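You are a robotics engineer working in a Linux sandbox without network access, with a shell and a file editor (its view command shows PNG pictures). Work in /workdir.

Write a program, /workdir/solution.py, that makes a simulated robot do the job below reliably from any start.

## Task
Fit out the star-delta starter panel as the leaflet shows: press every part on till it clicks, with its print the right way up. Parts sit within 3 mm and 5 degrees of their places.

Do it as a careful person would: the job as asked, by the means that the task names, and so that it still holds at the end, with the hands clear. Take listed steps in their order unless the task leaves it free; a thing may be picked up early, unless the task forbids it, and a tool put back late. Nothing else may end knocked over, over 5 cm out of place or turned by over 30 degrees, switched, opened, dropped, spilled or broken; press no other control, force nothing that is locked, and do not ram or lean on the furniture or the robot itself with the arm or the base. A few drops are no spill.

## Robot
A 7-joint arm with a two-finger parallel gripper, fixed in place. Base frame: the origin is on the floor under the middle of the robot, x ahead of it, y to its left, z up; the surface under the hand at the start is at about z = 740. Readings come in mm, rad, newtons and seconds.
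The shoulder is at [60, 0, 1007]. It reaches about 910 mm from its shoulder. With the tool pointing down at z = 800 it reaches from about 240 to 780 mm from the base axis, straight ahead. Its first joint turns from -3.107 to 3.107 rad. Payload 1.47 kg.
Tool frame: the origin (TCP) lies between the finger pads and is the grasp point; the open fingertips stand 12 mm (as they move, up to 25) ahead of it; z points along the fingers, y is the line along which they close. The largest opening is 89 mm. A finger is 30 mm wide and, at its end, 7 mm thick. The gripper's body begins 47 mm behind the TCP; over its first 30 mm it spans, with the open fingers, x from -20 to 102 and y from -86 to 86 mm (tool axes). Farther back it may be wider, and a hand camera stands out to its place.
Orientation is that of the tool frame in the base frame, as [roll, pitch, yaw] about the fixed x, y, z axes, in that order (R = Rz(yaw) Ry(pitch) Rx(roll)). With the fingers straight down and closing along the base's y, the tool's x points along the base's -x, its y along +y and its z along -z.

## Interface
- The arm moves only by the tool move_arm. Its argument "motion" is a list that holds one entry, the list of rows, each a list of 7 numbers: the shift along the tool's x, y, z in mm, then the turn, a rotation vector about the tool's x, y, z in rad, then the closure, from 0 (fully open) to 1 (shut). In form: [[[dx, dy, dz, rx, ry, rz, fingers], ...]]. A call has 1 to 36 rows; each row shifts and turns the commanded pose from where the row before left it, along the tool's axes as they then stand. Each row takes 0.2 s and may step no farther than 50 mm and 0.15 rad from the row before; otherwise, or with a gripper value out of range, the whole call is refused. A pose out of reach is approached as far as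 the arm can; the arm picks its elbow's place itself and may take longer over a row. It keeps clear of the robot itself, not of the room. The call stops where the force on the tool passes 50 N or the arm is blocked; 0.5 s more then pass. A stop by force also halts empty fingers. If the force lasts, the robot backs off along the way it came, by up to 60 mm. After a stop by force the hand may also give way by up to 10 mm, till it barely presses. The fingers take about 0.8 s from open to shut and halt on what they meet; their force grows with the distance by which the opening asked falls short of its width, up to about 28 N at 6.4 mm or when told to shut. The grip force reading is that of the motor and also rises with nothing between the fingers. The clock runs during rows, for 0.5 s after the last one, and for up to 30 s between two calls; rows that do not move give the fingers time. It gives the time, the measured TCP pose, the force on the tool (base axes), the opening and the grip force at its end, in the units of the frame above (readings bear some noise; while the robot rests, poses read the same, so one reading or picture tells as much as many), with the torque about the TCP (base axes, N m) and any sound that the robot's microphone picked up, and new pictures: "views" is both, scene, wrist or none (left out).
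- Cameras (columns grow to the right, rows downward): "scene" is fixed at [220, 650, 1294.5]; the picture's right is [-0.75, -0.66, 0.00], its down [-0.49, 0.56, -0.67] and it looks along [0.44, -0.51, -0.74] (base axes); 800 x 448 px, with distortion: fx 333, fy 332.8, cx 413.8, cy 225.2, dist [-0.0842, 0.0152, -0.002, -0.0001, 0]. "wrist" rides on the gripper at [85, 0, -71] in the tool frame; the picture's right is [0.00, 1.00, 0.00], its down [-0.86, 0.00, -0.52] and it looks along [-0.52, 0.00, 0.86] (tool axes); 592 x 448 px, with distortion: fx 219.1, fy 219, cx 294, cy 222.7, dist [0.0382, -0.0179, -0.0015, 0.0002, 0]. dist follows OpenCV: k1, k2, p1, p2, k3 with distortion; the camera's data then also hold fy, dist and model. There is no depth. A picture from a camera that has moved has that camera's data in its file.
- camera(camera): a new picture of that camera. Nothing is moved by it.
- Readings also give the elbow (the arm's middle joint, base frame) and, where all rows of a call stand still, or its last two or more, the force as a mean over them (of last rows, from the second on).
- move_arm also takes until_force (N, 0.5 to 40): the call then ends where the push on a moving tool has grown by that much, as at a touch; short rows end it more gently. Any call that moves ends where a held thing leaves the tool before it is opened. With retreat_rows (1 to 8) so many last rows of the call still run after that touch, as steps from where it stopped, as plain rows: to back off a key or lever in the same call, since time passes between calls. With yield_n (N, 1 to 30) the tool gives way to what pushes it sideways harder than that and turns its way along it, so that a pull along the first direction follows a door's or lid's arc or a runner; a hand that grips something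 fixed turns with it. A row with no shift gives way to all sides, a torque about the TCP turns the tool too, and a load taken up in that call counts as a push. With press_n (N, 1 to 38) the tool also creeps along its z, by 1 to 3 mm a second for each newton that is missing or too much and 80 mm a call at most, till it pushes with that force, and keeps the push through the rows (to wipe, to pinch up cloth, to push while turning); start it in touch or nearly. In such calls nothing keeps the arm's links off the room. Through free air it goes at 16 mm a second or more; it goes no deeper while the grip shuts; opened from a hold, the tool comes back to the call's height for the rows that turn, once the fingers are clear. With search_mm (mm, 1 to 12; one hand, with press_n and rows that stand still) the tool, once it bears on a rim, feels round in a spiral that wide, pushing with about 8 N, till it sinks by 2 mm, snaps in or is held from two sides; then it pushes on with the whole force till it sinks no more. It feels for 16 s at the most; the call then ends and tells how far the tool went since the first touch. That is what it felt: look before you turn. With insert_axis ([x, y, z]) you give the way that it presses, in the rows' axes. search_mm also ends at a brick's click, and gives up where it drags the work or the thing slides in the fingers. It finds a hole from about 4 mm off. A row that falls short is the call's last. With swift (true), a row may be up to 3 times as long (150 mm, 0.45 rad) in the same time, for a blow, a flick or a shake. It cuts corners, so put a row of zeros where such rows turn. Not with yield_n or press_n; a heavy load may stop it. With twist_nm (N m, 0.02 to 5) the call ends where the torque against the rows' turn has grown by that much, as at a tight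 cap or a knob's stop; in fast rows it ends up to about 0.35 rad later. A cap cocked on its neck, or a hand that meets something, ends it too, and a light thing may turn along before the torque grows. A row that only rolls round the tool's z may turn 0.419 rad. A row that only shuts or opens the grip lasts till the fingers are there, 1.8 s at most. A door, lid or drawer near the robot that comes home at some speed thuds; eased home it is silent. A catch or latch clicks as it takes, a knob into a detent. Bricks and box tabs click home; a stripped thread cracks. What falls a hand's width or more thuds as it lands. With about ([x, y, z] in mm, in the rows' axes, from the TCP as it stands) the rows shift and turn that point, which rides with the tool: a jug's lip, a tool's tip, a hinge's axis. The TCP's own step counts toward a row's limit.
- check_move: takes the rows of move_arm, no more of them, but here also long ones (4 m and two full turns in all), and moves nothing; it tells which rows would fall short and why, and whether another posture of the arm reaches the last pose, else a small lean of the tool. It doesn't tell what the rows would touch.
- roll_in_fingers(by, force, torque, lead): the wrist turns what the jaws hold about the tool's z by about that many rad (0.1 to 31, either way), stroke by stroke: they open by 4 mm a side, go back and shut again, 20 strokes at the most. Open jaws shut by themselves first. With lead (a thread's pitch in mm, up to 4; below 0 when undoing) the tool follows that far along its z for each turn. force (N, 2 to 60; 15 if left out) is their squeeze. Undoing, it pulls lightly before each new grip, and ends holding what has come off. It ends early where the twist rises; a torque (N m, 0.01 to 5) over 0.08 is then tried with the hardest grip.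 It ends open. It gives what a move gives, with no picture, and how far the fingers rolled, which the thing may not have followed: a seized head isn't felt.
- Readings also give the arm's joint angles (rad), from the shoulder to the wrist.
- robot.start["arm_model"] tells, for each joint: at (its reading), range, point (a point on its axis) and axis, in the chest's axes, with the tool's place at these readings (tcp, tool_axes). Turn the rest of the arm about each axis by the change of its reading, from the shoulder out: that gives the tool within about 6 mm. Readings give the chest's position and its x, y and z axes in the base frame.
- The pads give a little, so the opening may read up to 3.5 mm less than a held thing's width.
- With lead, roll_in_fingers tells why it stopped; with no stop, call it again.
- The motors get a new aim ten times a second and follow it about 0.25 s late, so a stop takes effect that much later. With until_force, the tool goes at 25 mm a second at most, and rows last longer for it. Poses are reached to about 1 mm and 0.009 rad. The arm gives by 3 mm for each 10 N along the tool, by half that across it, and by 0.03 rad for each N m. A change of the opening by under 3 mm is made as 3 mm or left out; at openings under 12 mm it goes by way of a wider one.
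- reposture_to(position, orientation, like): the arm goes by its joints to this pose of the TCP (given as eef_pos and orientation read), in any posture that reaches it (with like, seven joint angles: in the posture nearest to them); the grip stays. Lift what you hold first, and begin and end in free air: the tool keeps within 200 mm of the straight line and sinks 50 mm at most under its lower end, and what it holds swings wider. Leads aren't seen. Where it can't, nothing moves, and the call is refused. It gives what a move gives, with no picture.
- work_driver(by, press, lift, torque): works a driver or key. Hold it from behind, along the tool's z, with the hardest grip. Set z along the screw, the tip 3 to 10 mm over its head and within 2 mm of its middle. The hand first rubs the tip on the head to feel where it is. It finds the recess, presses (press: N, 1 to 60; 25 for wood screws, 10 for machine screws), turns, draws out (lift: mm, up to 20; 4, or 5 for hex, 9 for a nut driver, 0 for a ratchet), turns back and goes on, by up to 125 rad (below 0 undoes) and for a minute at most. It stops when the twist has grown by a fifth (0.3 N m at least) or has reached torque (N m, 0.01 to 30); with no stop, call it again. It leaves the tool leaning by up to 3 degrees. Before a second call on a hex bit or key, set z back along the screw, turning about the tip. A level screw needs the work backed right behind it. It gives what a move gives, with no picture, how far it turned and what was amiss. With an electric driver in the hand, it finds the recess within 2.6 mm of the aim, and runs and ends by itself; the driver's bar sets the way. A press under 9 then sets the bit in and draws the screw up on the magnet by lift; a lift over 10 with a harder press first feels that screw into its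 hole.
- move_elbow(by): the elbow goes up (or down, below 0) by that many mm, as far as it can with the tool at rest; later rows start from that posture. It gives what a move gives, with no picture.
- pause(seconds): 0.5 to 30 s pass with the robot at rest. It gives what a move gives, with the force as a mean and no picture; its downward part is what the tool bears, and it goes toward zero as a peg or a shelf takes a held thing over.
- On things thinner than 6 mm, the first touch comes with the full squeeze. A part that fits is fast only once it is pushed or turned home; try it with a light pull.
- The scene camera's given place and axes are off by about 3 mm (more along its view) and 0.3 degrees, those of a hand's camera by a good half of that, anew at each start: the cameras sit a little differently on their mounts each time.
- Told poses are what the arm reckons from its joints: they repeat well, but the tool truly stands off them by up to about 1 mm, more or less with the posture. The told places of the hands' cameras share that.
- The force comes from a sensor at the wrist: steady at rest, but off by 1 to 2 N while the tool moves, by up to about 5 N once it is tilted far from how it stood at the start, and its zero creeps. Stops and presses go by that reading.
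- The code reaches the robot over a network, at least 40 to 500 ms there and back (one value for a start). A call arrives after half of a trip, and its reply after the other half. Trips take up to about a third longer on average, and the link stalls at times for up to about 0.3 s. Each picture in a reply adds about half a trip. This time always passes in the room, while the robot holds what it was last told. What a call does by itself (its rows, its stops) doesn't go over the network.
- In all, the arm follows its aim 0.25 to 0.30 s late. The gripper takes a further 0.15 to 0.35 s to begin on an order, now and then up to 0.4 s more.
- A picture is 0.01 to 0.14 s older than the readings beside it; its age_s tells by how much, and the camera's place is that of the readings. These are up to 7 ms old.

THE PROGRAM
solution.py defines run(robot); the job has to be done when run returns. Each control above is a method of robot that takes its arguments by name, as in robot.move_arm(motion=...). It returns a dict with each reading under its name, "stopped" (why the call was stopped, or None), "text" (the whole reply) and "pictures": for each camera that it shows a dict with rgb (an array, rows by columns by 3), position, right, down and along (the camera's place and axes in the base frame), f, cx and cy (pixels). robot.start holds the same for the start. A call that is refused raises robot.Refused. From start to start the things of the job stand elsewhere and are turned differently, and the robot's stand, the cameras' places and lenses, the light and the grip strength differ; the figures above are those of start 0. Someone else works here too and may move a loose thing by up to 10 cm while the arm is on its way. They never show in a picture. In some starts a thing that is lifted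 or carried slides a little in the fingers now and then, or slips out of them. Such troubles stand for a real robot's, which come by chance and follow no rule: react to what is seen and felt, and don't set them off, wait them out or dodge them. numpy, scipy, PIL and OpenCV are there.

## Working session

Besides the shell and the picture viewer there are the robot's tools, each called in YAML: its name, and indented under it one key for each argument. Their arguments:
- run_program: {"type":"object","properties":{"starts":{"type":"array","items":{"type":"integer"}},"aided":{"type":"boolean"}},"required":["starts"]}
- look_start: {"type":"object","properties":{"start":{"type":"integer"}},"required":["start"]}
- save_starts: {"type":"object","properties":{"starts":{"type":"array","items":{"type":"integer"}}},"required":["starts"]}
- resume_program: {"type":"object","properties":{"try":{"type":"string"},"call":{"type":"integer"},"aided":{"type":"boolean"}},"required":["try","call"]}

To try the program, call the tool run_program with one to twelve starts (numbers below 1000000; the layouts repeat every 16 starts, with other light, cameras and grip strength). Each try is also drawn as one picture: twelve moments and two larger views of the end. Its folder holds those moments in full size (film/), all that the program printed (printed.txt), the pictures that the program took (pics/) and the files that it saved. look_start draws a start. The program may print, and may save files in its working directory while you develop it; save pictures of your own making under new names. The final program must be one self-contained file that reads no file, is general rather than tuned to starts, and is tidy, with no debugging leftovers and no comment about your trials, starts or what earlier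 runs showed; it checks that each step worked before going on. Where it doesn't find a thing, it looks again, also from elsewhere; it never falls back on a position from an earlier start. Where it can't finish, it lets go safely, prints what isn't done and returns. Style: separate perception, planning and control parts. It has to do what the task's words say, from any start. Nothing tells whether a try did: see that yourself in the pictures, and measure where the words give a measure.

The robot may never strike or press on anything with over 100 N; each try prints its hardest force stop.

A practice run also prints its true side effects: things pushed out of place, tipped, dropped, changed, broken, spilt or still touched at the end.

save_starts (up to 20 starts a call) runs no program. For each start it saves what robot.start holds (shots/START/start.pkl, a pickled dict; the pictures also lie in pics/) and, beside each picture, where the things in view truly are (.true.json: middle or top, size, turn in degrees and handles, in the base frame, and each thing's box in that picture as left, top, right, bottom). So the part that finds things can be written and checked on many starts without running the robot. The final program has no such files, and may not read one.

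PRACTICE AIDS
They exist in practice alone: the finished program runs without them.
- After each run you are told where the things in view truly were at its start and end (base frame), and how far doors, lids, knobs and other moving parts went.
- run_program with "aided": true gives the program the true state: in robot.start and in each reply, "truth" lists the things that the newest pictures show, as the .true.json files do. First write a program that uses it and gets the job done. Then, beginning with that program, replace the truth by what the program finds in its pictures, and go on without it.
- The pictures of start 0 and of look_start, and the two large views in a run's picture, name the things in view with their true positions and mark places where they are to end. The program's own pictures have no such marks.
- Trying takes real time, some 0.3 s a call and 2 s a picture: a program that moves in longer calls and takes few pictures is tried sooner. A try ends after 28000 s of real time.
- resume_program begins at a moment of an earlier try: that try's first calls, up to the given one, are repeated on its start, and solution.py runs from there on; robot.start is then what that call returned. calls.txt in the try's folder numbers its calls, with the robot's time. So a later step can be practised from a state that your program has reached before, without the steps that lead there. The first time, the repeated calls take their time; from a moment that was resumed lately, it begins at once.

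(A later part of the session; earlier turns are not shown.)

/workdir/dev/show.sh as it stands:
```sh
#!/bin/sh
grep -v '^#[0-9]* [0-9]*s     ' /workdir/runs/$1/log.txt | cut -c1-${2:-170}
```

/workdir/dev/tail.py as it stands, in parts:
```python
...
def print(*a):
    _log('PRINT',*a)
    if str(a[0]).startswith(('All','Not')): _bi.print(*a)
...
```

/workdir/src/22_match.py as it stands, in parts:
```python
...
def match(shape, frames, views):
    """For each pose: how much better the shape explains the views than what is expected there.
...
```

```bash
cd /workdir; tail -7 /tmp/mem.log; grep Mem /tmp/mem.log | sort -k3 -n | tail -1; for s in 6 7 8 9 10 11 12 13; do echo == $s; sh dev/show.sh 012_start$s 150 | grep -E "PRINT|SLID|GONE|AFRESH|END|False|FLIP" | head -24; done
```

```text
 5308 bash /dev/fd/3
18:10:40
Mem:            3984         298        3755          13         109        3686
  RSS CMD
13680 /process_api --firecracker-init --addr 0.0.0.0:2024 --max-ws-buffer-size 3
 5308 bash /dev/fd/3
Mem:            3984        1587        1976          13         655        2397
== 6
#37 101s SETDOWN green terminal block False
#49 134s SETDOWN yellow terminal block False
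#78 202s SETDOWN green terminal block False
#111 283s SETDOWN red terminal block False
#143 355s SETDOWN blue terminal block False
#171 425s SETDOWN left end stop False
#183 454s SETDOWN left end stop False
#185 463s SLID [-3.4  5.  12. ] 428
#185 463s SETDOWN left end stop False
#212 532s SETDOWN right end stop False
#225 571s SETDOWN right end stop False
#239 608s SETDOWN right end stop False
#269 682s SETDOWN three-pole breaker False
#319 792s PRINT A step is given up: the fingers missed the timer base.
#320 799s REVIEW timer base q0.03 d17.8 BAD GONE;
#320 799s PRINT A step is given up: a part is no longer where it was.
#346 860s SETDOWN main contactor False
#354 885s INK main contactor -0.83 FLIP
#378 946s SETDOWN delta contactor False
#382 954s PRINT A step is given up: the delta contactor slipped out.
#388 973s REVIEW delta contactor q0.33 d10.3 BAD GONE; overload relay q0.48 d16.8 BAD;
#388 973s PRINT A step is given up: a part is no longer where it was.
#392 988s REVIEW delta contactor q0.38 d14.2 BAD GONE; overload relay q0.45 d17.9 BAD;
#392 988s PRINT A step is given up: a part is no longer where it was.
== 7
#33 97s SETDOWN yellow terminal block False
#65 172s PRINT A step is given up: the green terminal block slipped out.
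#75 199s SETDOWN green terminal block False
#106 272s SETDOWN red terminal block False
#118 303s SETDOWN red terminal block False
#150 380s SETDOWN blue terminal block False
#179 446s PRINT A step is given up: the fingers missed the left end stop.
#184 456s SETDOWN left end stop False
#214 532s SETDOWN right end stop False
#222 552s REVIEW right end stop q0.45 d19.7 BAD GONE;
#222 552s PRINT A step is given up: a part is no longer where it was.
#232 582s SETDOWN right end stop False
#245 613s SETDOWN right end stop False
#276 687s SETDOWN three-pole breaker False
#292 729s SETDOWN three-pole breaker False
#298 743s PRINT A step is given up: something is under the three-pole breaker.
#298 743s SETDOWN three-pole breaker False
#299 744s SLID [-14.   -0.2 -14.9] 597
#300 746s SLID [-10.   18.9 -23.2] 597
#311 776s REVIEW three-pole breaker q0.32 d19.3 BAD GONE; plug-in timer q0.03 d23.7 BAD GONE;
#311 776s PRINT A step is given up: a part is no longer where it was.
#319 806s SETDOWN three-pole breaker False
#349 877s SLID [0.4 3.4 0. ] 573
#382 950s SETDOWN main contactor False
== 8
#35 92s SETDOWN yellow terminal block False
#63 151s SETDOWN green terminal block False
#77 184s SETDOWN green terminal block False
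#109 250s SETDOWN red terminal block False
#124 279s SETDOWN red terminal block False
#158 352s SETDOWN blue terminal block False
#190 427s SETDOWN left end stop False
#220 490s SETDOWN right end stop False
#232 518s SETDOWN right end stop False
#260 582s SETDOWN three-pole breaker False
#321 712s SETDOWN main contactor False
#350 780s SETDOWN delta contactor False
#362 807s SETDOWN delta contactor False
#370 831s INK delta contactor -0.55 FLIP
#394 888s SETDOWN star contactor False
#406 913s SETDOWN star contactor False
#414 932s INK star contactor -0.59 FLIP
#436 981s SETDOWN overload relay False
#448 1008s SETDOWN overload relay False
#494 1106s SETDOWN plug-in relay False
#504 1135s INK plug-in relay -0.79 FLIP
#527 1186s SETDOWN plug-in timer False
#559 1256s SETDOWN auxiliary block False
#588 1322s PRINT All parts are mounted.
== 9
#35 104s SETDOWN yellow terminal block False
#73 201s SETDOWN green terminal block False
#89 245s SETDOWN green terminal block False
#123 333s SETDOWN red terminal block False
#137 368s SETDOWN red terminal block False
#167 443s SETDOWN blue terminal block False
#199 522s SETDOWN left end stop False
#211 552s SETDOWN left end stop False
#239 631s SETDOWN right end stop False
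#265 700s SETDOWN three-pole breaker False
#330 864s SETDOWN main contactor False
#338 885s INK main contactor -0.69 FLIP
#360 946s SETDOWN delta contactor False
#374 982s SETDOWN delta contactor False
#408 1068s SETDOWN star contactor False
#416 1090s INK star contactor -0.78 FLIP
#439 1149s SETDOWN overload relay False
#452 1178s PRINT A step is given up: the fingers missed the overload relay.
#457 1190s SETDOWN overload relay False
#465 1212s INK overload relay -0.62 FLIP
#487 1270s SETDOWN relay base False
#519 1351s SETDOWN plug-in relay False
#530 1378s INK plug-in relay -0.82 FLIP
#554 1434s SETDOWN plug-in timer False
== 10
#33 96s SETDOWN yellow terminal block False
#62 172s SETDOWN green terminal block False
#70 193s REVIEW green terminal block q0.88 d1.8; blue terminal block q0.06 d18.7 BAD GONE;
#70 193s PRINT A step is given up: a part is no longer where it was.
#95 257s SETDOWN red terminal block False
#110 292s SETDOWN red terminal block False
#114 301s PRINT A step is given up: the red terminal block slipped out.
#124 330s SETDOWN red terminal block False
#130 344s PRINT A step is given up: the red terminal block slipped out.
#158 413s SETDOWN blue terminal block False
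#187 479s SETDOWN left end stop False
#199 508s SETDOWN left end stop False
#230 586s SETDOWN right end stop False
#242 619s SETDOWN right end stop False
#255 653s SLID [  3.2   5.4 -20.3] 553
#256 654s SETDOWN right end stop False
#260 662s PRINT A step is given up: the right end stop slipped out.
#268 688s SETDOWN right end stop False
#272 698s PRINT A step is given up: the right end stop slipped out.
#285 733s SETDOWN right end stop False
#317 810s SETDOWN three-pole breaker False
#322 824s PRINT A step is given up: something is under the three-pole breaker.
#322 824s SETDOWN three-pole breaker False
#323 825s SLID [-13.4   8.2   0.3] 544
== 11
#35 103s SETDOWN yellow terminal block False
#64 168s SETDOWN green terminal block False
#94 240s SETDOWN red terminal block False
#108 274s SETDOWN red terminal block False
#140 353s PRINT A step is given up: the blue terminal block slipped out.
#150 381s SETDOWN blue terminal block False
#184 457s SETDOWN left end stop False
#185 458s SLID [-3.1 19.  21.5] 248
#192 482s REVIEW left end stop q0.55 d19.0 BAD GONE;
#192 482s PRINT A step is given up: a part is no longer where it was.
#202 514s SETDOWN left end stop False
#215 549s SLID [ 0.4  4.1 -0.3] 418
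#234 590s SETDOWN right end stop False
#246 622s SETDOWN right end stop False
#277 699s SETDOWN three-pole breaker False
#289 727s SETDOWN three-pole breaker False
#356 875s SETDOWN main contactor False
#366 902s INK main contactor -0.67 FLIP
#391 962s PRINT A step is given up: the delta contactor slipped out.
#399 986s SETDOWN delta contactor False
#401 993s SLID [ 3.   5.7 -3.2] 597
#407 1010s INK delta contactor -0.81 FLIP
#432 1066s SETDOWN star contactor False
#442 1093s INK star contactor -0.53 FLIP
== 12
#36 112s SETDOWN yellow terminal block False
#64 186s SETDOWN green terminal block False
#94 263s SETDOWN red terminal block False
#122 335s SETDOWN blue terminal block False
#152 412s SETDOWN left end stop False
#181 487s SETDOWN right end stop False
#183 495s SLID [-1.7  3.2 10.6] 426
#183 495s SETDOWN right end stop False
#213 570s SETDOWN three-pole breaker False
#227 608s SETDOWN three-pole breaker False
#230 616s PRINT A step is given up: the arm was stopped.
#230 616s SETDOWN three-pole breaker False
#233 620s PRINT A step is given up: the arm was stopped.
#291 766s INK main contactor -0.80 FLIP
#314 826s SETDOWN delta contactor False
#322 853s INK delta contactor -0.76 FLIP
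#341 904s REVIEW star contactor q0.17 d2.9 BAD GONE;
#341 904s PRINT A step is given up: a part is no longer where it was.
#368 977s SETDOWN overload relay False
#413 1092s SETDOWN plug-in relay False
#421 1115s INK plug-in relay -0.73 FLIP
#446 1174s SETDOWN plug-in timer False
#454 1196s INK plug-in timer -0.85 FLIP
#472 1246s INK auxiliary block -0.82 FLIP
== 13
#33 95s SETDOWN yellow terminal block False
#47 128s SETDOWN yellow terminal block False
#60 162s SLID [ 0.1  3.9 -0.3] 596
#76 194s SETDOWN green terminal block False
#78 200s SLID [ 2.8  2.5 -2.3] 409
#107 260s SETDOWN red terminal block False
#110 270s SLID [ 3.2  6.1 -1.4] 527
#124 304s SLID [-0.2  3.7  0.3] 416
#141 336s SETDOWN blue terminal block False
#177 417s PRINT A step is given up: the three-pole breaker slipped out.
#185 447s SETDOWN three-pole breaker False
#202 487s SETDOWN left end stop False
#214 512s SETDOWN left end stop False
#229 548s PRINT A step is given up: the left end stop slipped out.
#240 572s PRINT A step is given up: the fingers missed the left end stop.
#246 588s SETDOWN left end stop False
#258 619s SETDOWN left end stop False
#273 657s PRINT A step is given up: the left end stop slipped out.
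#273 657s AFRESH
#305 735s SETDOWN left end stop False
#317 762s SETDOWN left end stop False
#347 823s PRINT A step is given up: the fingers missed the right end stop.
#352 832s SETDOWN right end stop False
#386 908s SLID [ 0.1  2.5 -0.3] 536
```

```bash
cd /workdir && for s in 6 7 9 10 11 12 13; do echo == $s; sh dev/show.sh 012_start$s 130 | grep -E "PRINT|SLID|AFRESH|END|PRESSED.*False" | sed 's/PRINT A step is given up://; s/ [0-9]*s / /' | cut -c1-110 | head -70 | tr '\n' '|'; echo; done
```

```text
== 6
#185 SLID [-3.4  5.  12. ] 428|#319  the fingers missed the timer base.|#320  a part is no longer where it was.|#382  the delta contactor slipped out.|#388  a part is no longer where it was.|#392  a part is no longer where it was.|#396  a part is no longer where it was.|#396 AFRESH|#474  the star contactor slipped out.|#486  the star contactor slipped out.|#523 SLID [0.1 6.5 0. ] 518|#693  the auxiliary block slipped out.|#739 PRINT All parts are mounted.|#739 END real 1293 cpu 73|
== 7
#65  the green terminal block slipped out.|#179  the fingers missed the left end stop.|#222  a part is no longer where it was.|#298  something is under the three-pole breaker.|#299 SLID [-14.   -0.2 -14.9] 597|#300 SLID [-10.   18.9 -23.2] 597|#311  a part is no longer where it was.|#349 SLID [0.4 3.4 0. ] 573|#410  the main contactor slipped out.|#490  a part is no longer where it was.|#496  a part is no longer where it was.|#502  a part is no longer where it was.|#502 AFRESH|#535  the fingers missed the main contactor.|#536  a part is no longer where it was.|#540  a part is no longer where it was.|#544  a part is no longer where it was.|#544 AFRESH|#572  a part is no longer where it was.|#576  a part is no longer where it was.|#582  a part is no longer where it was.|#654  a part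 is no longer where it was.|#654 AFRESH|#681  a part is no longer where it was.|#713  a part is no longer where it was.|#743  a part is no longer where it was.|#747  a part is no longer where it was.|#760 SLID [ 3.2  3.3 -2. ] 552|#786 PRESSED delta contactor False touch 69.7 8:69.2 S10:68.3 N 14:68.5 N 21:68.5 off [-3.  -1.5 68.7] [ 0.2 -|#798 PRESSED delta contactor False touch 69.0 8:68.6 S10:68.1 N 14:68.4 21:68.3 28:68.3 off [-2.  -4.9 68.5] [|#810 PRESSED delta contactor False touch 68.6 8:68.3 S10:68.1 N 14:68.2 21:68.1 28:68.1 off [-1.7 -5.1 68.3] [|#816  the delta contactor slipped out.|#820  a part is no longer where it was.|#824  a part is no longer where it was.|#830  a part is no longer where it was.|#830 AFRESH|#861  the delta contactor slipped out.|#897  the delta contactor slipped out.|#1039 SLID [ 0.7  1.  -3.7] 559|#1055 SLID [-0.4  5.3  0.6] 596|#1192 PRINT Not done: the main contactor is not mounted; the delta contactor is not mounted; the auxiliary blo|#1192 END real 2158 cpu 162|
== 9
#452  the fingers missed the overload relay.|#611 PRINT All parts are mounted.|#611 END real 1083 cpu 60|
== 10
#70  a part is no longer where it was.|#114  the red terminal block slipped out.|#130  the red terminal block slipped out.|#255 SLID [  3.2   5.4 -20.3] 553|#260  the right end stop slipped out.|#272  the right end stop slipped out.|#322  something is under the three-pole breaker.|#323 SLID [-13.4   8.2   0.3] 544|#445  the star contactor slipped out.|#457  the star contactor slipped out.|#611 SLID [ 1.1  0.8 -3.2] 525|#638 PRINT All parts are mounted.|#638 END real 1097 cpu 62|
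== 11
#140  the blue terminal block slipped out.|#185 SLID [-3.1 19.  21.5] 248|#192  a part is no longer where it was.|#215 SLID [ 0.4  4.1 -0.3] 418|#391  the delta contactor slipped out.|#401 SLID [ 3.   5.7 -3.2] 597|#452 SLID [-0.4  5.9  0.6] 486|#621 PRINT All parts are mounted.|#621 END real 1048 cpu 61|
== 12
#183 SLID [-1.7  3.2 10.6] 426|#230  the arm was stopped.|#233  the arm was stopped.|#341  a part is no longer where it was.|#493 PRINT All parts are mounted.|#493 END real 871 cpu 48|
== 13
#60 SLID [ 0.1  3.9 -0.3] 596|#78 SLID [ 2.8  2.5 -2.3] 409|#110 SLID [ 3.2  6.1 -1.4] 527|#124 SLID [-0.2  3.7  0.3] 416|#177  the three-pole breaker slipped out.|#229  the left end stop slipped out.|#240  the fingers missed the left end stop.|#273  the left end stop slipped out.|#273 AFRESH|#347  the fingers missed the right end stop.|#386 SLID [ 0.1  2.5 -0.3] 536|#499  the delta contactor slipped out.|#507  a part is no longer where it was.|#515  a part is no longer where it was.|#519  a part is no longer where it was.|#519 AFRESH|#549  a part is no longer where it was.|#601  a part is no longer where it was.|#609  the fingers missed the delta contactor.|#610  a part is no longer where it was.|#610 AFRESH|#639  the fingers missed the delta contactor.|#642  a part is no longer where it was.|#650  a part is no longer where it was.|#656  a part is no longer where it was.|#656 AFRESH|#708 SLID [0.  4.2 0.3] 513|#719 PRESSED delta contactor False touch 82.0 8:82.0 S10:80.3 N 14:80.5 21:80.1 off [-0.2 -3.  80.5] [-0.6 -0.|#731 PRESSED delta contactor False touch 81.4 8:81.6 S10:80.3 14:80.1 21:79.7 N 28:79.3 off [-0.9  1.6 79.9] [|#743 PRESSED delta contactor False touch 81.3 8:81.0 S10:79.9 14:79.5 N 21:79.4 28:79.4 off [-0.5  0.4 80. ] [|#767 PRESSED delta contactor False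 touch 81.8 8:81.8 S10:80.3 14:80.3 21:80.1 off [-1.1  2.1 80.6] [ 0.  -0.1 |#778 PRESSED delta contactor False touch 81.8 8:81.7 S10:80.6 14:80.0 21:80.0 28:79.4 off [-2.  -0.8 80.6] [ 0|#790 PRESSED delta contactor False touch 81.1 8:81.0 S10:80.0 14:79.4 N 21:79.4 28:79.2 off [-0.7 -1.4 80.7] [|#873  a part is no longer where it was.|#881  a part is no longer where it was.|#887  a part is no longer where it was.|#967  a part is no longer where it was.|#967 AFRESH|#995  a part is no longer where it was.|#1001  a part is no longer where it was.|#1053  a part is no longer where it was.|#1057  a part is no longer where it was.|#1057 AFRESH|#1155  a part is no longer where it was.|#1161  a part is no longer where it was.|#1195  a part is no longer where it was.|#1203  a part is no longer where it was.|#1203 AFRESH|#1235  a part is no longer where it was.|#1239  a part is no longer where it was.|#1247  a part is no longer where it was.|#1255  a part is no longer where it was.|#1255 AFRESH|#1452 PRINT Not done: the delta contactor is not mounted.|#1452 END real 2491 cpu 167|
```

View /workdir/runs/012_start7/film.png

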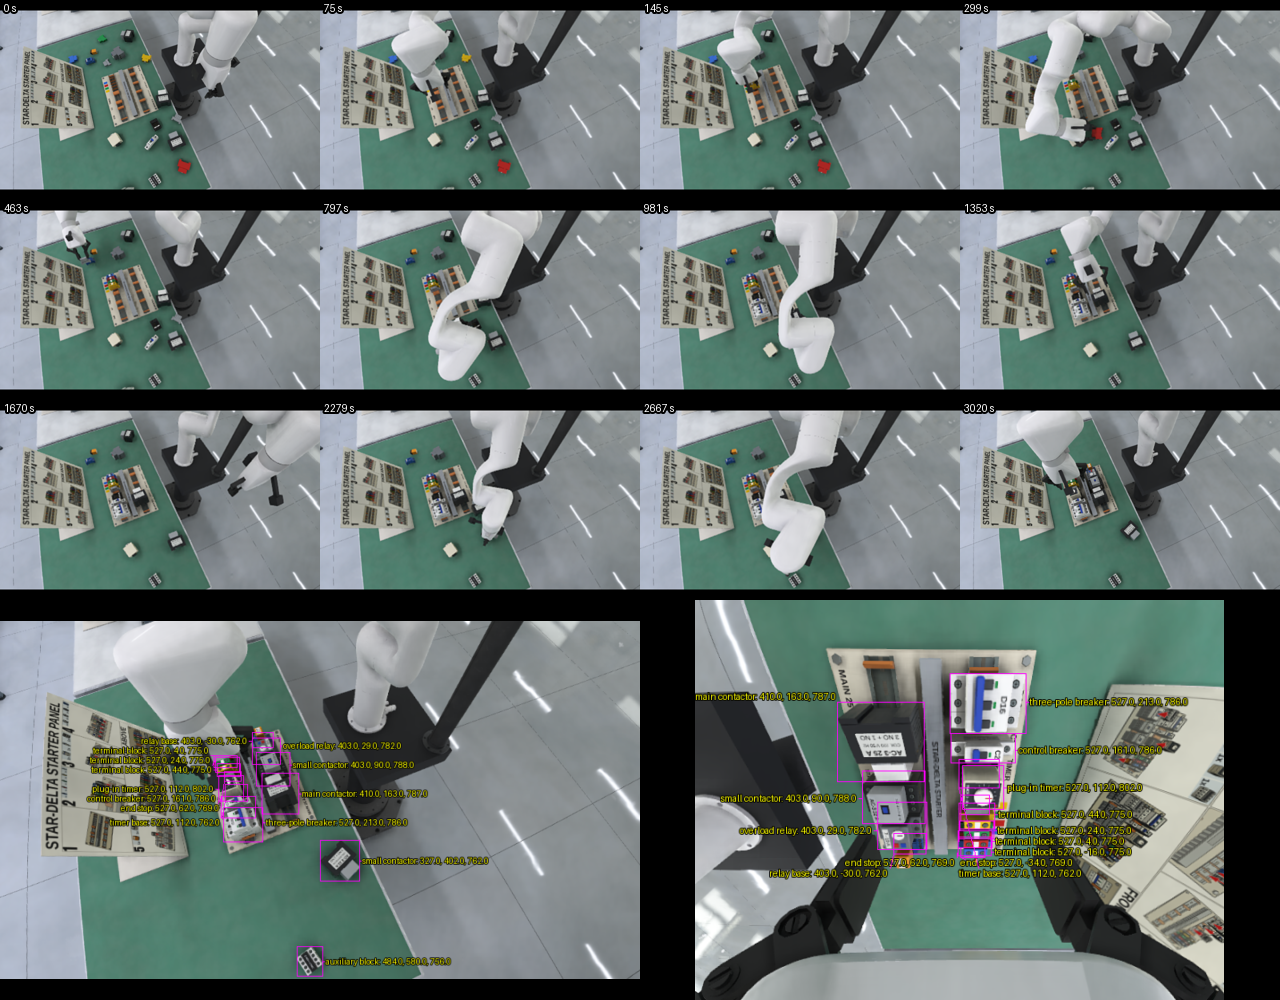

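```bash
cd /workdir && cat > dev/sl.py <<'EOF'
import re,sys
for name in sys.argv[1:]:
    L=open(f'/workdir/runs/{name}/log.txt').read().split('\n')
    for i,l in enumerate(L):
        if 'slipped out' in l:
            j=max(k for k in range(i) if ' TAKE ' in L[k])
            g=[k for k in range(j,i) if ' GRIP ' in L[k]]
            print(name[-2:],L[j][:110])
            calls=[x for x in L[g[0] if g else j:i] if re.match(r'#\d+ \d+s     ',x)]
            for x in ([L[g[0]]] if g else [])+calls[-3:-1]: print('      ',re.sub(r' +',' ',x)[:210])
EOF
python dev/sl.py 012_start6 012_start7 012_start10 012_start11 012_start13
```

```text
t6 #372 926s TAKE delta contactor up[0. 0. 1.] w 75.0 axis 1 tilt 40 at [ 374. -281.  762.]
       #377 944s GRIP delta contactor q0.66 d0.9 err [ 0.1 -0.2 0.2]
       #380 952s move 36 [467.6, -310.0, 902.3] F [-0.5, -0.1, -0.2] g 43.6 stopped in row 21: the held thing left the tool; the commanded pose is now the measured one
       #381 953s move 4 [467.6, -310.2, 902.2] F [-0.4, 0.0, 0.0] g 0.0
t6 #467 1190s TAKE star contactor MOUNT w 42.0 axis 1 tilt 0 at [502. 311. 780.]
       #471 1204s GRIP star contactor q0.82 d0.2 err [-0.4 -0.5 0.1]
       #472 1206s move 3 [501.8, 309.8, 904.0] F [0.6, -1.0, -4.1] g 41.9
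       #473 1208s move 23 [472.0, 95.9, 960.6] F [0.5, -0.6, -0.5] g 30.4 heard: thud stopped in row 11: the held thing left the tool; the commanded pose is now the measured one
t6 #479 1224s TAKE star contactor up[1. 0. 0.] w 75.0 axis 1 tilt 50 at [547. 262. 780.]
       #483 1235s GRIP star contactor q0.87 d0.3 err [ 0.4 -0.1 -0.2]
       #484 1237s move 3 [548.1, 258.6, 872.6] F [1.4, -2.3, 0.6] g 56.3 stopped in row 3: the held thing left the tool; the commanded pose is now the measured one
       #485 1238s move 4 [548.0, 258.9, 872.7] F [1.4, -1.8, 0.3] g 0.0
t6 #686 1732s TAKE auxiliary block MOUNT w 40.0 axis 1 tilt 0 at [324. 210. 756.]
       #690 1744s GRIP auxiliary block q0.75 d0.2 err [-0.4 0.1 -0.1]
       #691 1745s move 3 [322.0, 208.9, 855.5] F [1.0, -0.4, -0.8] g 40.0
       #692 1750s move 34 [353.6, 117.1, 913.7] F [1.2, 0.2, -0.5] g 0.0 heard: thud stopped in row 22: the held thing left the tool; the commanded pose is now the measured one
t7 #58 156s TAKE green terminal block up[0. 0. 1.] w 58.0 axis 1 tilt 30 at [ 521. -388.  748.]
       #62 167s GRIP green terminal block q0.70 d0.2 err [-0. -0.1 -0. ]
       #63 169s move 3 [520.9, -387.1, 854.4] F [0.7, 0.5, -0.3] g 34.4 stopped in row 3: the held thing left the tool; the commanded pose is now the measured one
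       #64 171s move 4 [520.9, -387.1, 854.4] F [0.8, 0.4, -0.3] g 0.0
t7 #403 1009s TAKE main contactor MOUNT w 42.0 axis 1 tilt 0 at [429. 362. 783.]
       #407 1018s GRIP main contactor q0.83 d0.4 err [-0.2 -0.6 -0.1]
       #408 1020s move 3 [427.3, 362.4, 903.7] F [0.5, -0.3, -5.4] g 42.0
       #409 1023s move 12 [404.1, 217.5, 912.0] F [-0.1, 0.1, -1.0] g 30.4 stopped in row 12: the held thing left the tool; the commanded pose is now the measured one
t7 #766 1960s TAKE delta contactor MOUNT w 42.0 axis 1 tilt 0 at [ 429. -338.  780.]
       #770 1974s GRIP delta contactor q0.79 d1.2 err [ 0.2 -0.2 -0.1]
       #814 2095s move 28 [391.6, 329.0, 905.8] F [0.3, 0.5, -1.3] g 21.2 stopped in row 25: the held thing left the tool; the commanded pose is now the measured one
       #815 2096s move 4 [391.6, 329.0, 905.8] F [0.2, 0.3, -1.1] g 0.0
t7 #854 2215s TAKE delta contactor up[1. 0. 0.] w 75.0 axis 1 tilt 0 at [326. 452. 762.]
       #858 2231s GRIP delta contactor q0.79 d1.2 err [ 0.6 -0.5 0.1]
       #859 2233s move 3 [323.8, 455.8, 846.6] F [0.1, 0.3, -1.0] g 60.4 stopped in row 3: the held thing left the tool; the commanded pose is now the measured one
       #860 2235s move 4 [323.8, 455.8, 846.9] F [0.0, 0.5, -1.1] g 0.0
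t7 #890 2313s TAKE delta contactor up[-1. -0. -0.] w 75.0 axis 1 tilt 0 at [328. 402. 762.]
       #894 2324s GRIP delta contactor q0.71 d0.3 err [ 0.1 -0.1 -0. ]
       #895 2326s move 3 [328.6, 401.1, 846.8] F [-0.1, 0.3, -1.2] g 64.0 stopped in row 3: the held thing left the tool; the commanded pose is now the measured one
       #896 2328s move 4 [328.8, 401.2, 846.6] F [-0.1, 0.2, -1.3] g 0.0
10 #105 279s TAKE red terminal block up[0. 0. 1.] w 58.0 axis 1 tilt 30 at [305. 601. 748.]
       #109 290s GRIP red terminal block q0.87 d0.1 err [ 0.1 0.1 -0.1]
       #112 298s move 26 [297.8, 607.5, 891.4] F [-0.1, 0.1, -0.4] g 0.0 heard: thud stopped in row 19: the held thing left the tool; the commanded pose is now the measured one
       #113 300s move 4 [297.8, 607.6, 891.4] F [-0.1, -0.2, -0.5] g 0.0
10 #117 311s TAKE red terminal block up[0. 0. 1.] w 40.0 axis 1 tilt 50 at [425. 603. 748.]
       #123 329s GRIP red terminal block q0.82 d1.3 err [-0. 0.2 0.1]
       #128 341s move 14 {'until_force': 5} [521.1, 438.3, 849.5] F [-0.3, 0.1, 0.2] g 21.3 stopped in row 5: the held thing left the tool; the commanded pose is now the measured one
       #129 342s move 4 [521.0, 438.4, 849.7] F [-0.1, 0.5, 0.3] g 0.0
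10 #249 637s TAKE right end stop MOUNT w 36.0 axis 1 tilt 0 at [234. 531. 761.]
       #253 648s GRIP right end stop q0.65 d0.5 err [ 0.2 0.4 -0.1]
       #258 660s move 26 [622.5, 141.3, 897.8] F [0.1, 0.4, 0.5] g 0.0 heard: thud stopped in row 16: the held thing left the tool; the commanded pose is now the measured one
       #259 661s move 4 [622.4, 141.7, 897.8] F [0.1, 0.8, 0.5] g 0.0
10 #263 674s TAKE right end stop up[-1. -0. -0.] w 36.5 axis 2 tilt 30 at [627. 163. 746.]
       #267 686s GRIP right end stop q0.48 d1.2 err [1.2 0.2 0. ]
       #270 696s move 29 [667.5, 90.3, 858.2] F [-0.1, 0.6, -0.1] g 0.0 heard: thud stopped in row 28: the held thing left the tool; the commanded pose is now the measured one
       #271 697s move 4 [667.4, 90.3, 858.3] F [-0.1, 0.3, 0.2] g 0.0
10 #432 1084s TAKE star contactor up[0. 0. 1.] w 75.0 axis 1 tilt 40 at [ 73. 608. 762.]
       #440 1106s GRIP star contactor q0.74 d0.7 err [-0.1 -0.5 0.3]
       #443 1113s move 23 [202.4, 492.0, 909.8] F [0.2, 0.5, -0.4] g 35.3 heard: thud stopped in row 14: the held thing left the tool; the commanded pose is now the measured one
       #444 1115s move 4 [202.2, 492.1, 909.9] F [0.2, 0.3, -0.1] g 0.0
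10 #448 1129s TAKE star contactor up[0. 0. 1.] w 75.0 axis 1 tilt 40 at [150. 430. 762.]
       #452 1143s GRIP star contactor q0.81 d0.4 err [ 0.5 -0.4 -0. ]
       #455 1152s move 23 [224.8, 415.9, 870.3] F [0.6, -0.3, -0.9] g 0.0 heard: thud stopped in row 23: the held thing left the tool; the commanded pose is now the measured one
       #456 1154s move 4 [224.9, 415.8, 870.3] F [0.7, -0.1, -0.7] g 0.0
11 #133 336s TAKE blue terminal block up[0. 0. 1.] w 58.0 axis 1 tilt 40 at [519. -15. 748.]
       #137 349s GRIP blue terminal block q0.71 d0.8 err [-0.4 -0.2 0.2]
       #138 351s move 3 [520.5, -15.6, 854.8] F [0.2, 0.2, -0.1] g 13.1 heard: thud stopped in row 3: the held thing left the tool; the commanded pose is now the measured one
       #139 352s move 4 [520.3, -15.5, 854.9] F [0.2, 0.0, 0.0] g 0.0
11 #384 942s TAKE delta contactor up[0. 0. 1.] w 75.0 axis 1 tilt 40 at [762. 136. 762.]
       #388 956s GRIP delta contactor q0.76 d0.4 err [ 0.5 -0.4 -0.3]
       #389 959s move 3 [761.0, 137.3, 853.8] F [0.6, -0.2, 0.3] g 0.0 stopped in row 3: the held thing left the tool; the commanded pose is now the measured one
       #390 961s move 4 [761.1, 137.4, 853.7] F [0.7, -0.3, 0.5] g 0.0
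13 #170 397s TAKE three-pole breaker up[0. 0. 1.] w 80.0 axis 1 tilt 40 at [484. 283. 767.]
       #174 413s GRIP three-pole breaker q0.71 d0.8 err [ 0.9 -0.2 0.2]
       #175 415s move 3 [487.6, 281.7, 856.6] F [-0.3, 0.0, 0.8] g 42.9 stopped in row 3: the held thing left the tool; the commanded pose is now the measured one
       #176 416s move 4 [487.5, 281.7, 856.4] F [-0.4, 0.1, 0.6] g 0.0
13 #221 528s TAKE left end stop MOUNT w 36.0 axis 1 tilt 0 at [504. 273. 761.]
       #225 542s GRIP left end stop q0.83 d0.5 err [-0.5 -0.3 0. ]
       #227 545s move 9 [489.0, 52.6, 879.6] F [-0.5, 0.3, 0.3] g 8.7 stopped in row 7: the held thing left the tool; the commanded pose is now the measured one
       #228 547s move 4 [489.1, 52.6, 879.6] F [-0.5, 0.2, 0.1] g 0.0
13 #265 635s TAKE left end stop MOUNT w 36.0 axis 1 tilt 0 at [504. 273. 761.]
       #269 649s GRIP left end stop q0.68 d0.4 err [0.1 0.6 0.1]
       #271 654s move 24 [506.7, 121.2, 877.3] F [-0.4, 0.0, 0.7] g 0.0 stopped in row 13: the held thing left the tool; the commanded pose is now the measured one
       #272 656s move 4 [506.7, 121.2, 877.2] F [-0.3, 0.0, 0.3] g 0.0
13 #491 1153s TAKE delta contactor MOUNT w 42.0 axis 1 tilt 0 at [504. 293. 780.]
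       #495 1166s GRIP delta contactor q0.79 d0.2 err [ 0.5 -0.8 0.1]
       #497 1174s move 26 [353.8, 101.9, 911.9] F [-0.2, -0.3, -2.7] g 42.0
       #498 1176s repo 0 [354.1, 102.8, 914.0] F [-0.2, -0.2, 0.6] g 24.4 stopped: the held thing left the tool; the commanded pose is now the measured one
```

```bash
cd /workdir && sh dev/show.sh 012_start6 150 | awk -F'[# ]' '$2>=382 && $2<=440' | head -30; sh dev/show.sh 012_start7 150 | awk -F'[# ]' '$2>=410 && $2<=500' | head -30;  sh dev/show.sh 012_start13 150 | awk -F'[# ]' '$2>=499 && $2<=520' | head -30; sed -n 1,139p src/10_shapes.py
```

```text
#382 954s PRINT A step is given up: the delta contactor slipped out.
#383 958s SWING 0 [-0.53 -0.02  0.56  0.   -0.1   0.    0.07]
#387 968s FIND [('delta contactor', ([653.0, -291.0, 780.0], [-0.0, -0.0, 1.0]))]
#387 968s TAKE delta contactor MOUNT w 42.0 axis 1 tilt 0 at [ 653. -291.  780.]
#388 973s REVIEW delta contactor q0.33 d10.3 BAD GONE; overload relay q0.48 d16.8 BAD;
#388 973s PRINT A step is given up: a part is no longer where it was.
#391 982s FIND [('delta contactor', ([669.0, -292.0, 780.0], [-0.0, -0.0, 1.0]))]
#391 982s TAKE delta contactor MOUNT w 42.0 axis 1 tilt 0 at [ 669. -292.  780.]
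#392 988s REVIEW delta contactor q0.38 d14.2 BAD GONE; overload relay q0.45 d17.9 BAD;
#392 988s PRINT A step is given up: a part is no longer where it was.
#395 997s FIND [('delta contactor', ([670.0, -291.0, 780.0], [0.0, -0.0, 1.0]))]
#395 997s TAKE delta contactor MOUNT w 42.0 axis 1 tilt 0 at [ 670. -291.  780.]
#396 1003s REVIEW delta contactor q0.36 d18.7 BAD GONE; overload relay q0.43 d17.4 BAD;
#396 1003s PRINT A step is given up: a part is no longer where it was.
#396 1003s AFRESH
#397 1008s SWING 0 [-0.87  0.16  0.66  0.01  0.33 -0.07 -0.36]
#401 1017s SWING 0 [ 0.6   0.07 -0.46  0.01 -0.21 -0.03  0.23]
#405 1024s SWING 0 [ 0.52  0.05 -0.41  0.   -0.18 -0.02  0.19]
#409 1032s SWING 0 [ 0.58  0.07 -0.45  0.01 -0.2  -0.03  0.22]
#415 1047s SWING 0 [-0.62 -0.03  0.65  0.01 -0.16 -0.01  0.11]
#419 1057s SWING 0 [-0.49 -0.02  0.51  0.   -0.12 -0.    0.09]
#422 1064s FIND [('delta contactor', ([569.0, -280.0, 762.0], [-1.0, 0.0, 0.0])), ('star contactor', ([547.0, 473.0, 762.0], [-1.0, -0.0, -0.0])), ('o
#422 1064s TAKE delta contactor up[0. 0. 1.] w 75.0 axis 1 tilt 30 at [ 569. -280.  762.]
#423 1072s REVIEW delta contactor q0.89 d9.4;
#426 1079s GRIP delta contactor q0.77 d1.2 err [ 1.  -0.2  0. ]
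#427 1081s SETDOWN delta contactor False
#434 1098s TAKE delta contactor MOUNT w 42.0 axis 1 tilt 0 at [ 542. -310.  780.]
#435 1106s REVIEW delta contactor q0.87 d0.4;
#435 1106s INK delta contactor -0.75 FLIP
#435 1106s REPLAN
#410 1025s PRINT A step is given up: the main contactor slipped out.
#411 1030s SWING 0 [ 0.61  0.04 -0.57  0.   -0.16 -0.    0.13]
#415 1040s SWING 0 [-0.54  0.04  0.5  -0.01  0.14  0.01 -0.12]
#417 1043s FIND [('main contactor', None)]
#418 1047s SWING 0 [ 0.89  0.16 -0.67  0.03 -0.34 -0.08  0.37]
#423 1057s SWING 0 [-0.75  0.12  0.58  0.01  0.27 -0.05 -0.3 ]
#427 1065s SWING 0 [-0.53  0.06  0.42  0.    0.19 -0.03 -0.2 ]
#435 1086s SWING 0 [ 0.64 -0.03 -0.67  0.    0.17 -0.01 -0.11]
#439 1096s SWING 0 [ 0.56 -0.02 -0.58  0.01  0.14 -0.01 -0.09]
#441 1099s FIND [('main contactor', None)]
#444 1107s SWING 0 [-0.5  -0.    0.52 -0.01 -0.03 -0.    0.02]
#448 1115s SWING 0 [-0.6  -0.01  0.63 -0.01 -0.04  0.01  0.04]
#452 1124s SWING 0 [-0.66 -0.01  0.69  0.   -0.04 -0.    0.04]
#459 1140s SWING 0 [ 0.64  0.07 -0.64  0.02 -0.52 -0.05  0.38]
#463 1149s FIND [('main contactor', None)]
#464 1152s SWING 0 [ 0.54  0.03 -0.47  0.01 -0.14 -0.01  0.12]
#468 1160s SWING 0 [-0.52  0.03  0.45  0.01  0.14 -0.02 -0.12]
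#472 1168s SWING 0 [-0.5   0.04  0.44 -0.    0.13 -0.01 -0.12]
#476 1177s SWING 0 [-0.59  0.05  0.52  0.01  0.16 -0.02 -0.13]
#482 1191s SWING 0 [ 0.55  0.01 -0.54  0.   -0.06 -0.01  0.04]
#486 1200s SWING 0 [ 0.53  0.01 -0.52 -0.   -0.06 -0.    0.04]
#489 1206s FIND [('main contactor', ([440.0, 193.0, 778.0], [0.0, -0.8, -0.5]))]
#489 1206s TAKE main contactor up[-0. -1. -0.] w 54.5 axis 0 tilt 2 at [440. 193. 778.]
#490 1212s REVIEW main contactor q0.37 d19.9 BAD GONE;
#490 1212s PRINT A step is given up: a part is no longer where it was.
#493 1221s FIND [('main contactor', ([408.0, 159.0, 767.0], [-1.0, -0.0, -0.0]))]
#493 1221s TAKE main contactor up[0. 0. 1.] w 75.0 axis 1 tilt 40 at [408. 159. 767.]
#494 1229s SWING 0 [-0.52  0.03  0.51 -0.01  0.07  0.07 -0.05]
#496 1232s REVIEW main contactor q0.42 d17.2 BAD GONE;
#496 1232s PRINT A step is given up: a part is no longer where it was.
#499 1177s PRINT A step is given up: the delta contactor slipped out.
#500 1182s SWING 0 [ 0.57  0.08 -0.49  0.   -0.3  -0.01  0.27]
#504 1192s SWING 0 [-0.77  0.15  0.65  0.01  0.43 -0.05 -0.39]
#506 1195s FIND [('delta contactor', ([387.0, 131.0, 779.0], [0.0, -0.8, -0.5]))]
#506 1195s TAKE delta contactor up[-0. -1. -0.] w 44.6 axis 0 tilt 2 at [387. 131. 779.]
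#507 1197s REVIEW delta contactor q0.42 d22.6 BAD GONE;
#507 1197s PRINT A step is given up: a part is no longer where it was.
#508 1203s SWING 0 [ 0.57  0.07 -0.51 -0.   -0.27 -0.01  0.23]
#512 1212s SWING 0 [-0.77  0.14  0.67  0.    0.38 -0.03 -0.34]
#514 1215s FIND [('delta contactor', ([360.0, 101.0, 777.0], [-0.0, 1.0, -0.0]))]
#514 1215s TAKE delta contactor up[1. 0. 0.] w 80.0 axis 2 tilt 50 at [360. 101. 777.]
#515 1223s REVIEW delta contactor q0.35 d14.8 BAD GONE;
#515 1223s PRINT A step is given up: a part is no longer where it was.
#518 1233s FIND [('delta contactor', ([386.0, 140.0, 779.0], [-0.0, -0.8, -0.5]))]
#518 1233s TAKE delta contactor up[-0. -1. -0.] w 44.6 axis 0 tilt 2 at [386. 140. 779.]
#519 1235s REVIEW delta contactor q0.55 d20.0 BAD GONE;
#519 1235s PRINT A step is given up: a part is no longer where it was.
#519 1235s AFRESH
#520 1240s SWING 0 [ 0.62  0.08 -0.49  0.01 -0.22 -0.04  0.24]

# ======================================================================
# Shapes: everything on the bench is a set of painted boxes
# ======================================================================

MAT, GREEN, RED, ORANGE, YELLOW, BLUE, BLACK, SLATE, GREY, WHITE, CREAM, MIXED = range(12)
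PRINT_THICKNESS = 0.1


def box(paint, xs, ys, zs, bevel=1.0):
    """A box. Each span is (low, high), or a size about zero. A flat span makes it a print."""
    spans = [(-s / 2, s / 2) if np.isscalar(s) else s for s in (xs, ys, zs)]
    low, high = np.array(spans, float).T
    return low, high, paint, np.broadcast_to(bevel, 3)


def about(middle, size):
    return middle - size / 2, middle + size / 2


def both_sides(paint, xs, ys, zs, bevel=1.0, axis=1):
    """A box and its mirror image along an axis."""
    low, high, paint, bevel = box(paint, xs, ys, zs, bevel)
    other_low, other_high = low.copy(), high.copy()
    other_low[axis], other_high[axis] = -high[axis], -low[axis]
    return [(low, high, paint, bevel), (other_low, other_high, paint, bevel)]


class Shape:
    """Boxes, with samples of their edges and faces for matching against pictures."""

    def __init__(self, boxes, edge_step=2.0, face_count=300):
        self.low, self.high, self.paint, self.bevel = (np.array(c) for c in zip(*boxes))
        self.flat = (self.high - self.low).min(1) == 0
        self.solid_low, self.solid_high = self.low[~self.flat], self.high[~self.flat]
        self.boxes = np.stack([self.solid_low, self.solid_high], 1)
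        self.least, self.most = self.solid_low.min(0), self.solid_high.max(0)
        self.middle, self.size = (self.least + self.most) / 2, self.most - self.least
        self.radius = float(np.linalg.norm(self.size)) / 2
        self.corners = np.concatenate([mesh(*zip(low, high)) for low, high
                                       in zip(self.solid_low, self.solid_high)])
        self._sample_edges(edge_step)
        self._sample_faces(np.sqrt(2 * self.size @ np.roll(self.size, 1) / face_count))

    @cached_property
    def volumes(self):
        return (self.solid_high - self.solid_low).prod(1)

    @cached_property
    def centroid(self):
        return self.volumes @ self.boxes.mean(1) / self.volumes.sum()

    @cached_property
    def rests(self):
        """The turns in which it can rest on a level top, but for those a half turn about its z away."""
        hull = ConvexHull(self.corners)
        heights = -(hull.equations @ np.r_[self.centroid, 1])
        normals = [-Z]
        for normal, height in zip(hull.equations[:, :3], heights):
            foot = np.r_[self.centroid + (height - 0.01) * normal, 1]
            stable = (hull.equations @ foot).max() < 0
            if stable and normal[:2].min() > -0.01 and (np.array(normals) @ normal).max() < 0.995:
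                normals.append(normal)
        return [Rotation.align_vectors([-Z], [normal])[0].as_matrix() for normal in normals]

    def columns(self, axis, step):
        """A grid of lines along an axis: a point on each, and where it enters and leaves the solid."""
        spans = [spaced(low, high, step) for low, high in zip(self.least, self.most)]
        spans[axis] = [0.0]
        points = mesh(*spans)
        within = (points[:, None] > self.solid_low) & (points[:, None] < self.solid_high)
        within = np.delete(within, axis, 2).all(2)
        enter = np.where(within, self.solid_low[:, axis], np.inf).min(1)
        leave = np.where(within, self.solid_high[:, axis], -np.inf).max(1)
        hit = within.any(1)
        return points[hit], enter[hit], leave[hit]

    def distance(self, points):
        """Distance of points from the solid; below zero inside it."""
        points = points[:, None]
        excess = np.maximum(self.solid_low - points, points - self.solid_high)
        outside = np.sqrt((np.maximum(excess, 0) ** 2).sum(2))
        return (outside + np.minimum(excess.max(2), 0)).min(1)

    def hides(self, points, eye):
        """Whether the solid lies between each point and the eye."""
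        way = eye - points
        way = np.where(np.abs(way) < 1e-6, 1e-6, way)[:, None]
        near = (self.solid_low - points[:, None]) / way
        far = (self.solid_high - points[:, None]) / way
        enter, leave = np.minimum(near, far).max(2), np.maximum(near, far).min(2)
        return ((enter < leave) & (leave > 0) & (enter < 1)).any(1)

    def _sample_edges(self, step):
        """Edge points with the normals of their two faces; a print's own normal comes first."""
        rows = []
        for index, (low, high) in enumerate(zip(self.low, self.high)):
            for along, first, second in itertools.permutations(range(3)):
                if self.flat[index] and low[first] != high[first]:
                    continue
                if not self.flat[index] and first > second or high[along] - low[along] < 4:
                    continue
                inset = 0.8 + self.bevel[index, [first, second]].max()
                places = spaced(low[along] + inset, high[along] - inset, step)
                for side1, side2 in itertools.product((-1, 1), repeat=2):
                    points = np.zeros((len(places), 3))
                    points[:, along] = places
                    points[:, first] = (high if side1 > 0 else low)[first]
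                    points[:, second] = (high if side2 > 0 else low)[second]
                    one, two = side1 * np.eye(3)[first], side2 * np.eye(3)[second]
                    bare = self.distance(points + 0.4 * one - 0.8 * two) > 0
                    if not self.flat[index]:
                        bare &= self.distance(points + 0.4 * two - 0.8 * one) > 0
                    rows += [(p, one, two, self.bevel[index, along], index) for p in points[bare]]
        (self.edge_point, self.edge_first, self.edge_second,
         self.edge_bevel, self.edge_box) = (np.array(c) for c in zip(*rows))

    def _sample_faces(self, step):
        """Points on the outer surface, with normal, area and paint."""
        parts = []
        for index in np.flatnonzero(~self.flat):
            low, high = self.low[index], self.high[index]
            for axis, side in itertools.product(range(3), (-1, 1)):
                spans = [spaced(a, b, step) for a, b in zip(low, high)]
                spans[axis] = [(high if side > 0 else low)[axis]]
                points = mesh(*spans)
                normal = side * np.eye(3)[axis]
                area = np.prod(np.delete(high - low, axis)) / len(points)
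                points = points[self.distance(points + 0.3 * normal) > 0]
                paint = np.full(len(points), self.paint[index])
                for other in np.flatnonzero(self.flat):
                    covered = ((points > self.low[other] - PRINT_THICKNESS)
                               & (points < self.high[other] + PRINT_THICKNESS)).all(1)
                    paint[covered] = self.paint[other]
                parts.append((points, np.tile(normal, (len(points), 1)),
                              np.full(len(points), area), paint))
        (self.face_point, self.face_normal,
         self.face_area, self.face_paint) = (np.concatenate(c) for c in zip(*parts))
```

```bash
cd /workdir && cat src/12_models.py src/42_room.py src/14_hand.py
```

```text
FOOT_HEIGHT = 5.5
RAIL_WIDTH = 35.0
RAIL_TOP = 12.8
PLATE_TOP = 4.8
FAR_RAIL, NEAR_RAIL = 62.0, -62.0

# The middles and widths of the slots between the panel's dividers.
SLOTS = {FAR_RAIL: [(-112.8, 54), (-61, 18), (-12, 40), (38, 12), (56, 16), (76, 16), (96, 16),
                    (116, 16), (134, 12)],
         NEAR_RAIL: [(-117.3, 55), (-51.3, 45), (9.6, 45), (70.6, 45), (130.2, 30)]}
TERMINAL_PAINTS = {"yellow": YELLOW, "green": GREEN, "red": RED, "blue": BLUE}


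def rail_body(paint, width, length, height):
    """The body of a part, with the two feet that straddle the rail."""
    return [box(paint, width, length, (FOOT_HEIGHT, height)),
            *both_sides(paint, width, (18, length / 2), (0, FOOT_HEIGHT), 0.3)]


def terminal_shape(paint):
    return Shape([*rail_body(paint, 15.7, 58, 34), box(paint, 15.7, 40, (34, 54)),
                  box(WHITE, 12, 8, (54, 54))])


def end_stop_shape():
    return Shape([*rail_body(GREY, 11.7, 52, 20), box(GREY, 11.7, 36, (20, 42))])


def breaker_shape(width):
    return Shape([*rail_body(WHITE, width, 80, 47), box(WHITE, width, 45, (47, 69)),
                  box(BLUE, width - 4, (-13.6, -6.1), (69, 75.8)),
                  box(BLACK, width - 9, (-6.1, 3), (69, 69))])


def contactor_shape(width, nose_paint, *extras):
    return Shape([*rail_body(BLACK, width, 75, 54), box(nose_paint, width, 42, (54, 80)),
                  *both_sides(WHITE, (width / 2, width / 2), 50, (16, 44), axis=0), *extras])


def overload_shape():
    return Shape([*rail_body(SLATE, 45, 70, 45), box(SLATE, 45, 40, (45, 69)),
                  box(WHITE, 38, (-17.2, -9.1), (69, 69)), box(BLUE, (8.7, 16.4), (7, 14), (69, 69)),
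                  box(RED, (8.7, 16.4), (-4.5, 3), (69, 69))])


def base_shape(paint, width):
    return Shape([*rail_body(paint, width, 58, 20), box(paint, width, 36, (20, 28.5)),
                  box(WHITE, width - 9, (-17.8, -13), (28.5, 28.5))])


def timer_shape():
    return Shape([box(BLACK, 27, 20, (0, 7.5)), box(CREAM, 39.7, 48, (7.5, 60), 2),
                  box(WHITE, 19, 19, (60, 66), (1, 1, 4)), box(BLACK, 36, 44, (60, 60))])


def relay_shape():
    return Shape([box(BLACK, 21.6, 16.4, (0, 7.3)), box(BLACK, 28, 22, (7.3, 12)),
                  box(ORANGE, 28, 22, (12, 42.2)), box(WHITE, 22.4, 13, (42.2, 42.2))])


def auxiliary_shape():
    return Shape([box(WHITE, 44, 40, (0, 26)), box(BLACK, 44, 15.6, (26, 31.8), 0.5)])


def panel_shape():
    boxes = [box(CREAM, 330, 250, (0, PLATE_TOP), 0.3), box(GREY, 294.5, 23.7, (PLATE_TOP, 35.2), 0.3)]
    for y, slots in SLOTS.items():
        across = about(y, RAIL_WIDTH - 0.3)
        boxes.append(box(SLATE, 310, across, (PLATE_TOP, RAIL_TOP), 0))
        sides = [middle + side * (width / 2 + 0.6) for middle, width in slots for side in (-1, 1)]
        sides = [sides[0] - 7, *sides, sides[-1] + 7]
        for left, right in zip(sides[::2], sides[1::2]):
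            slope = min(2.8, (right - left) / 2 - 0.4)
            boxes += [box(ORANGE, (left, right), across, (RAIL_TOP, 17), 0),
                      box(ORANGE, (left + slope, right - slope), across, (17, 21.2), 0)]
    boxes += [box(paint, about(x, 14.4), (98.3, 120.1), (PLATE_TOP, PLATE_TOP), 0)
              for (x, _), paint in zip(SLOTS[FAR_RAIL][4:], TERMINAL_PAINTS.values())]
    return Shape(boxes, edge_step=4, face_count=1500)


# ======================================================================
# Planning: clearance
# ======================================================================

AMPLE = 12.0
ROBOT_FOOT = Thing("robot's foot", Shape([box(WHITE, 130, 130, (0, 340))], edge_step=200),
                   shift(*SHOULDER[:2], BENCH_Z), 15)


def box_gaps(offsets, axes, halves, other_axes, other_halves):
    """The gaps between pairs of boxes, by the best separating plane; below zero where they overlap."""
    crossed = np.cross(axes[:, :, None], other_axes[:, None] + 1e-4).reshape(-1, 9, 3)
    normals = np.concatenate([axes, other_axes, unit(crossed)], 1)
    extent = sum(np.abs(normals @ rows.transpose(0, 2, 1)) @ sizes[..., None]
                 for rows, sizes in ((axes, halves), (other_axes, other_halves)))
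    return (np.abs(normals @ offsets[..., None]) - extent).max(1)[:, 0]


class Room:
    """Things to keep clear of, as boxes that are grown by the things' berths."""

    def __init__(self, things):
        self.middles = np.concatenate([carry(thing.pose, thing.shape.boxes.mean(1)) for thing in things])
        self.axes = np.array([thing.pose[:3, :3].T for thing in things for _ in thing.shape.boxes])
        self.halves = np.concatenate([(thing.shape.solid_high - thing.shape.solid_low) / 2 + thing.berth
                                      for thing in things])

    def distances(self, points):
        """From each point to each box."""
        levels = (self.axes @ self.middles[..., None]).ravel()
        local = np.abs(np.float32(points) @ np.float32(self.axes.reshape(-1, 3).T) - np.float32(levels))
        outside = np.maximum(local - np.float32(self.halves.ravel()), 0) ** 2
        return np.sqrt(outside[..., 0::3] + outside[..., 1::3] + outside[..., 2::3])

    def clearance(self, frames, boxes, enough=AMPLE):
        """For each pose of a body made of boxes: its gap to the room, if less than enough."""
        halves = (boxes[:, 1] - boxes[:, 0]) / 2
        axes = frames[:, :3, :3].transpose(0, 2, 1)
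        middles = boxes.mean(1) @ axes + frames[:, None, :3, 3]
        frame, own, other = np.nonzero(self.distances(middles) < enough + np.linalg.norm(halves, axis=1)[:, None])
        gaps = np.full(len(frames), enough, float)
        if len(frame):
            np.minimum.at(gaps, frame, box_gaps(middles[frame, own] - self.middles[other], axes[frame],
                                                halves[own], self.axes[other], self.halves[other]))
        return gaps

    def arm_clearance(self, tools, joint_points):
        """For each posture: the gap from the wrist and the forearm to the room and the bench."""
        elbows, wrists = joint_points[:, 3], joint_points[:, 5]
        balls = np.stack([tools[:, :3, 3] - back * tools[:, :3, 2] for back in (195, 245)]
                         + [wrists + share * (elbows - wrists) for share in np.linspace(0, 1, 6)], 1)
        radii = np.array([46, 50, 62, 62, 62, 62, 66, 70])
        return (np.minimum(self.distances(balls).min(2), balls[..., 2] - BENCH_Z) - radii).min(1)


def bottoms(frames, boxes):
    """For each pose of a body made of boxes: the height of its lowest corner."""
    ups = frames[:, 2, :3]
    lowest = ups @ boxes.mean(1).T - np.abs(ups) @ (boxes[:, 1] - boxes[:, 0]).T / 2
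    return lowest.min(1) + frames[:, 2, 3]


FULL_OPENING = 89.0
PAD_HALF_WIDTH = 16.0
PAD_LENGTH = 41.0
# The hand's body and its camera, as spans along the tool's x, y and z.
HAND_BODY = [((-23, 23), (-50, 50), (-90, -46)), ((-38, 38), (-50, 50), (-190, -90)),
             ((-61, -37), (-18, 18), (-122, -81)), ((66, 103), (-22, 22), (-80, -62)),
             ((66, 114), (-22, 22), (-103, -74)), ((30, 85), (-10, 10), (-140, -95))]


def tip_reach(opening):
    """How far the fingertips stand ahead of the TCP: they swing on 55 mm links."""
    return float(np.sqrt(55.0 ** 2 - (opening / 2 - 9) ** 2)) - 30.0


def finger_spans(opening):
    """The boxes of both fingers and their links, as spans along the tool's x, y and z."""
    inner, tip = opening / 2, tip_reach(opening)
    corner = [np.interp(opening, (0, 36, 89), ends) for ends in ((52, 69, 86), (-40, -49, -70))]
    link = np.linspace((inner + 19, tip - 46), corner, 4)
    finger = [((-PAD_HALF_WIDTH, PAD_HALF_WIDTH), (inner, inner + 6.5), (tip - PAD_LENGTH, tip)),
              ((-9, 9), (inner + 6.5, inner + 12.5), (tip - 48, tip - 12)),
              ((-15, 15), (inner + 3, inner + 19), (tip - 56, tip - 40)),
              *[((-9, 9), (inner + 3, y), (corner[1] - 20, z)) for (_, z), (y, _) in itertools.pairwise(link)]]
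    return finger + [(xs, (-ys[1], -ys[0]), zs) for xs, ys, zs in finger]


@cache
def hand_boxes(opening):
    """The whole hand, as the low and high corners of boxes in the tool frame."""
    return np.array(finger_spans(opening) + HAND_BODY, float).transpose(0, 2, 1)
```

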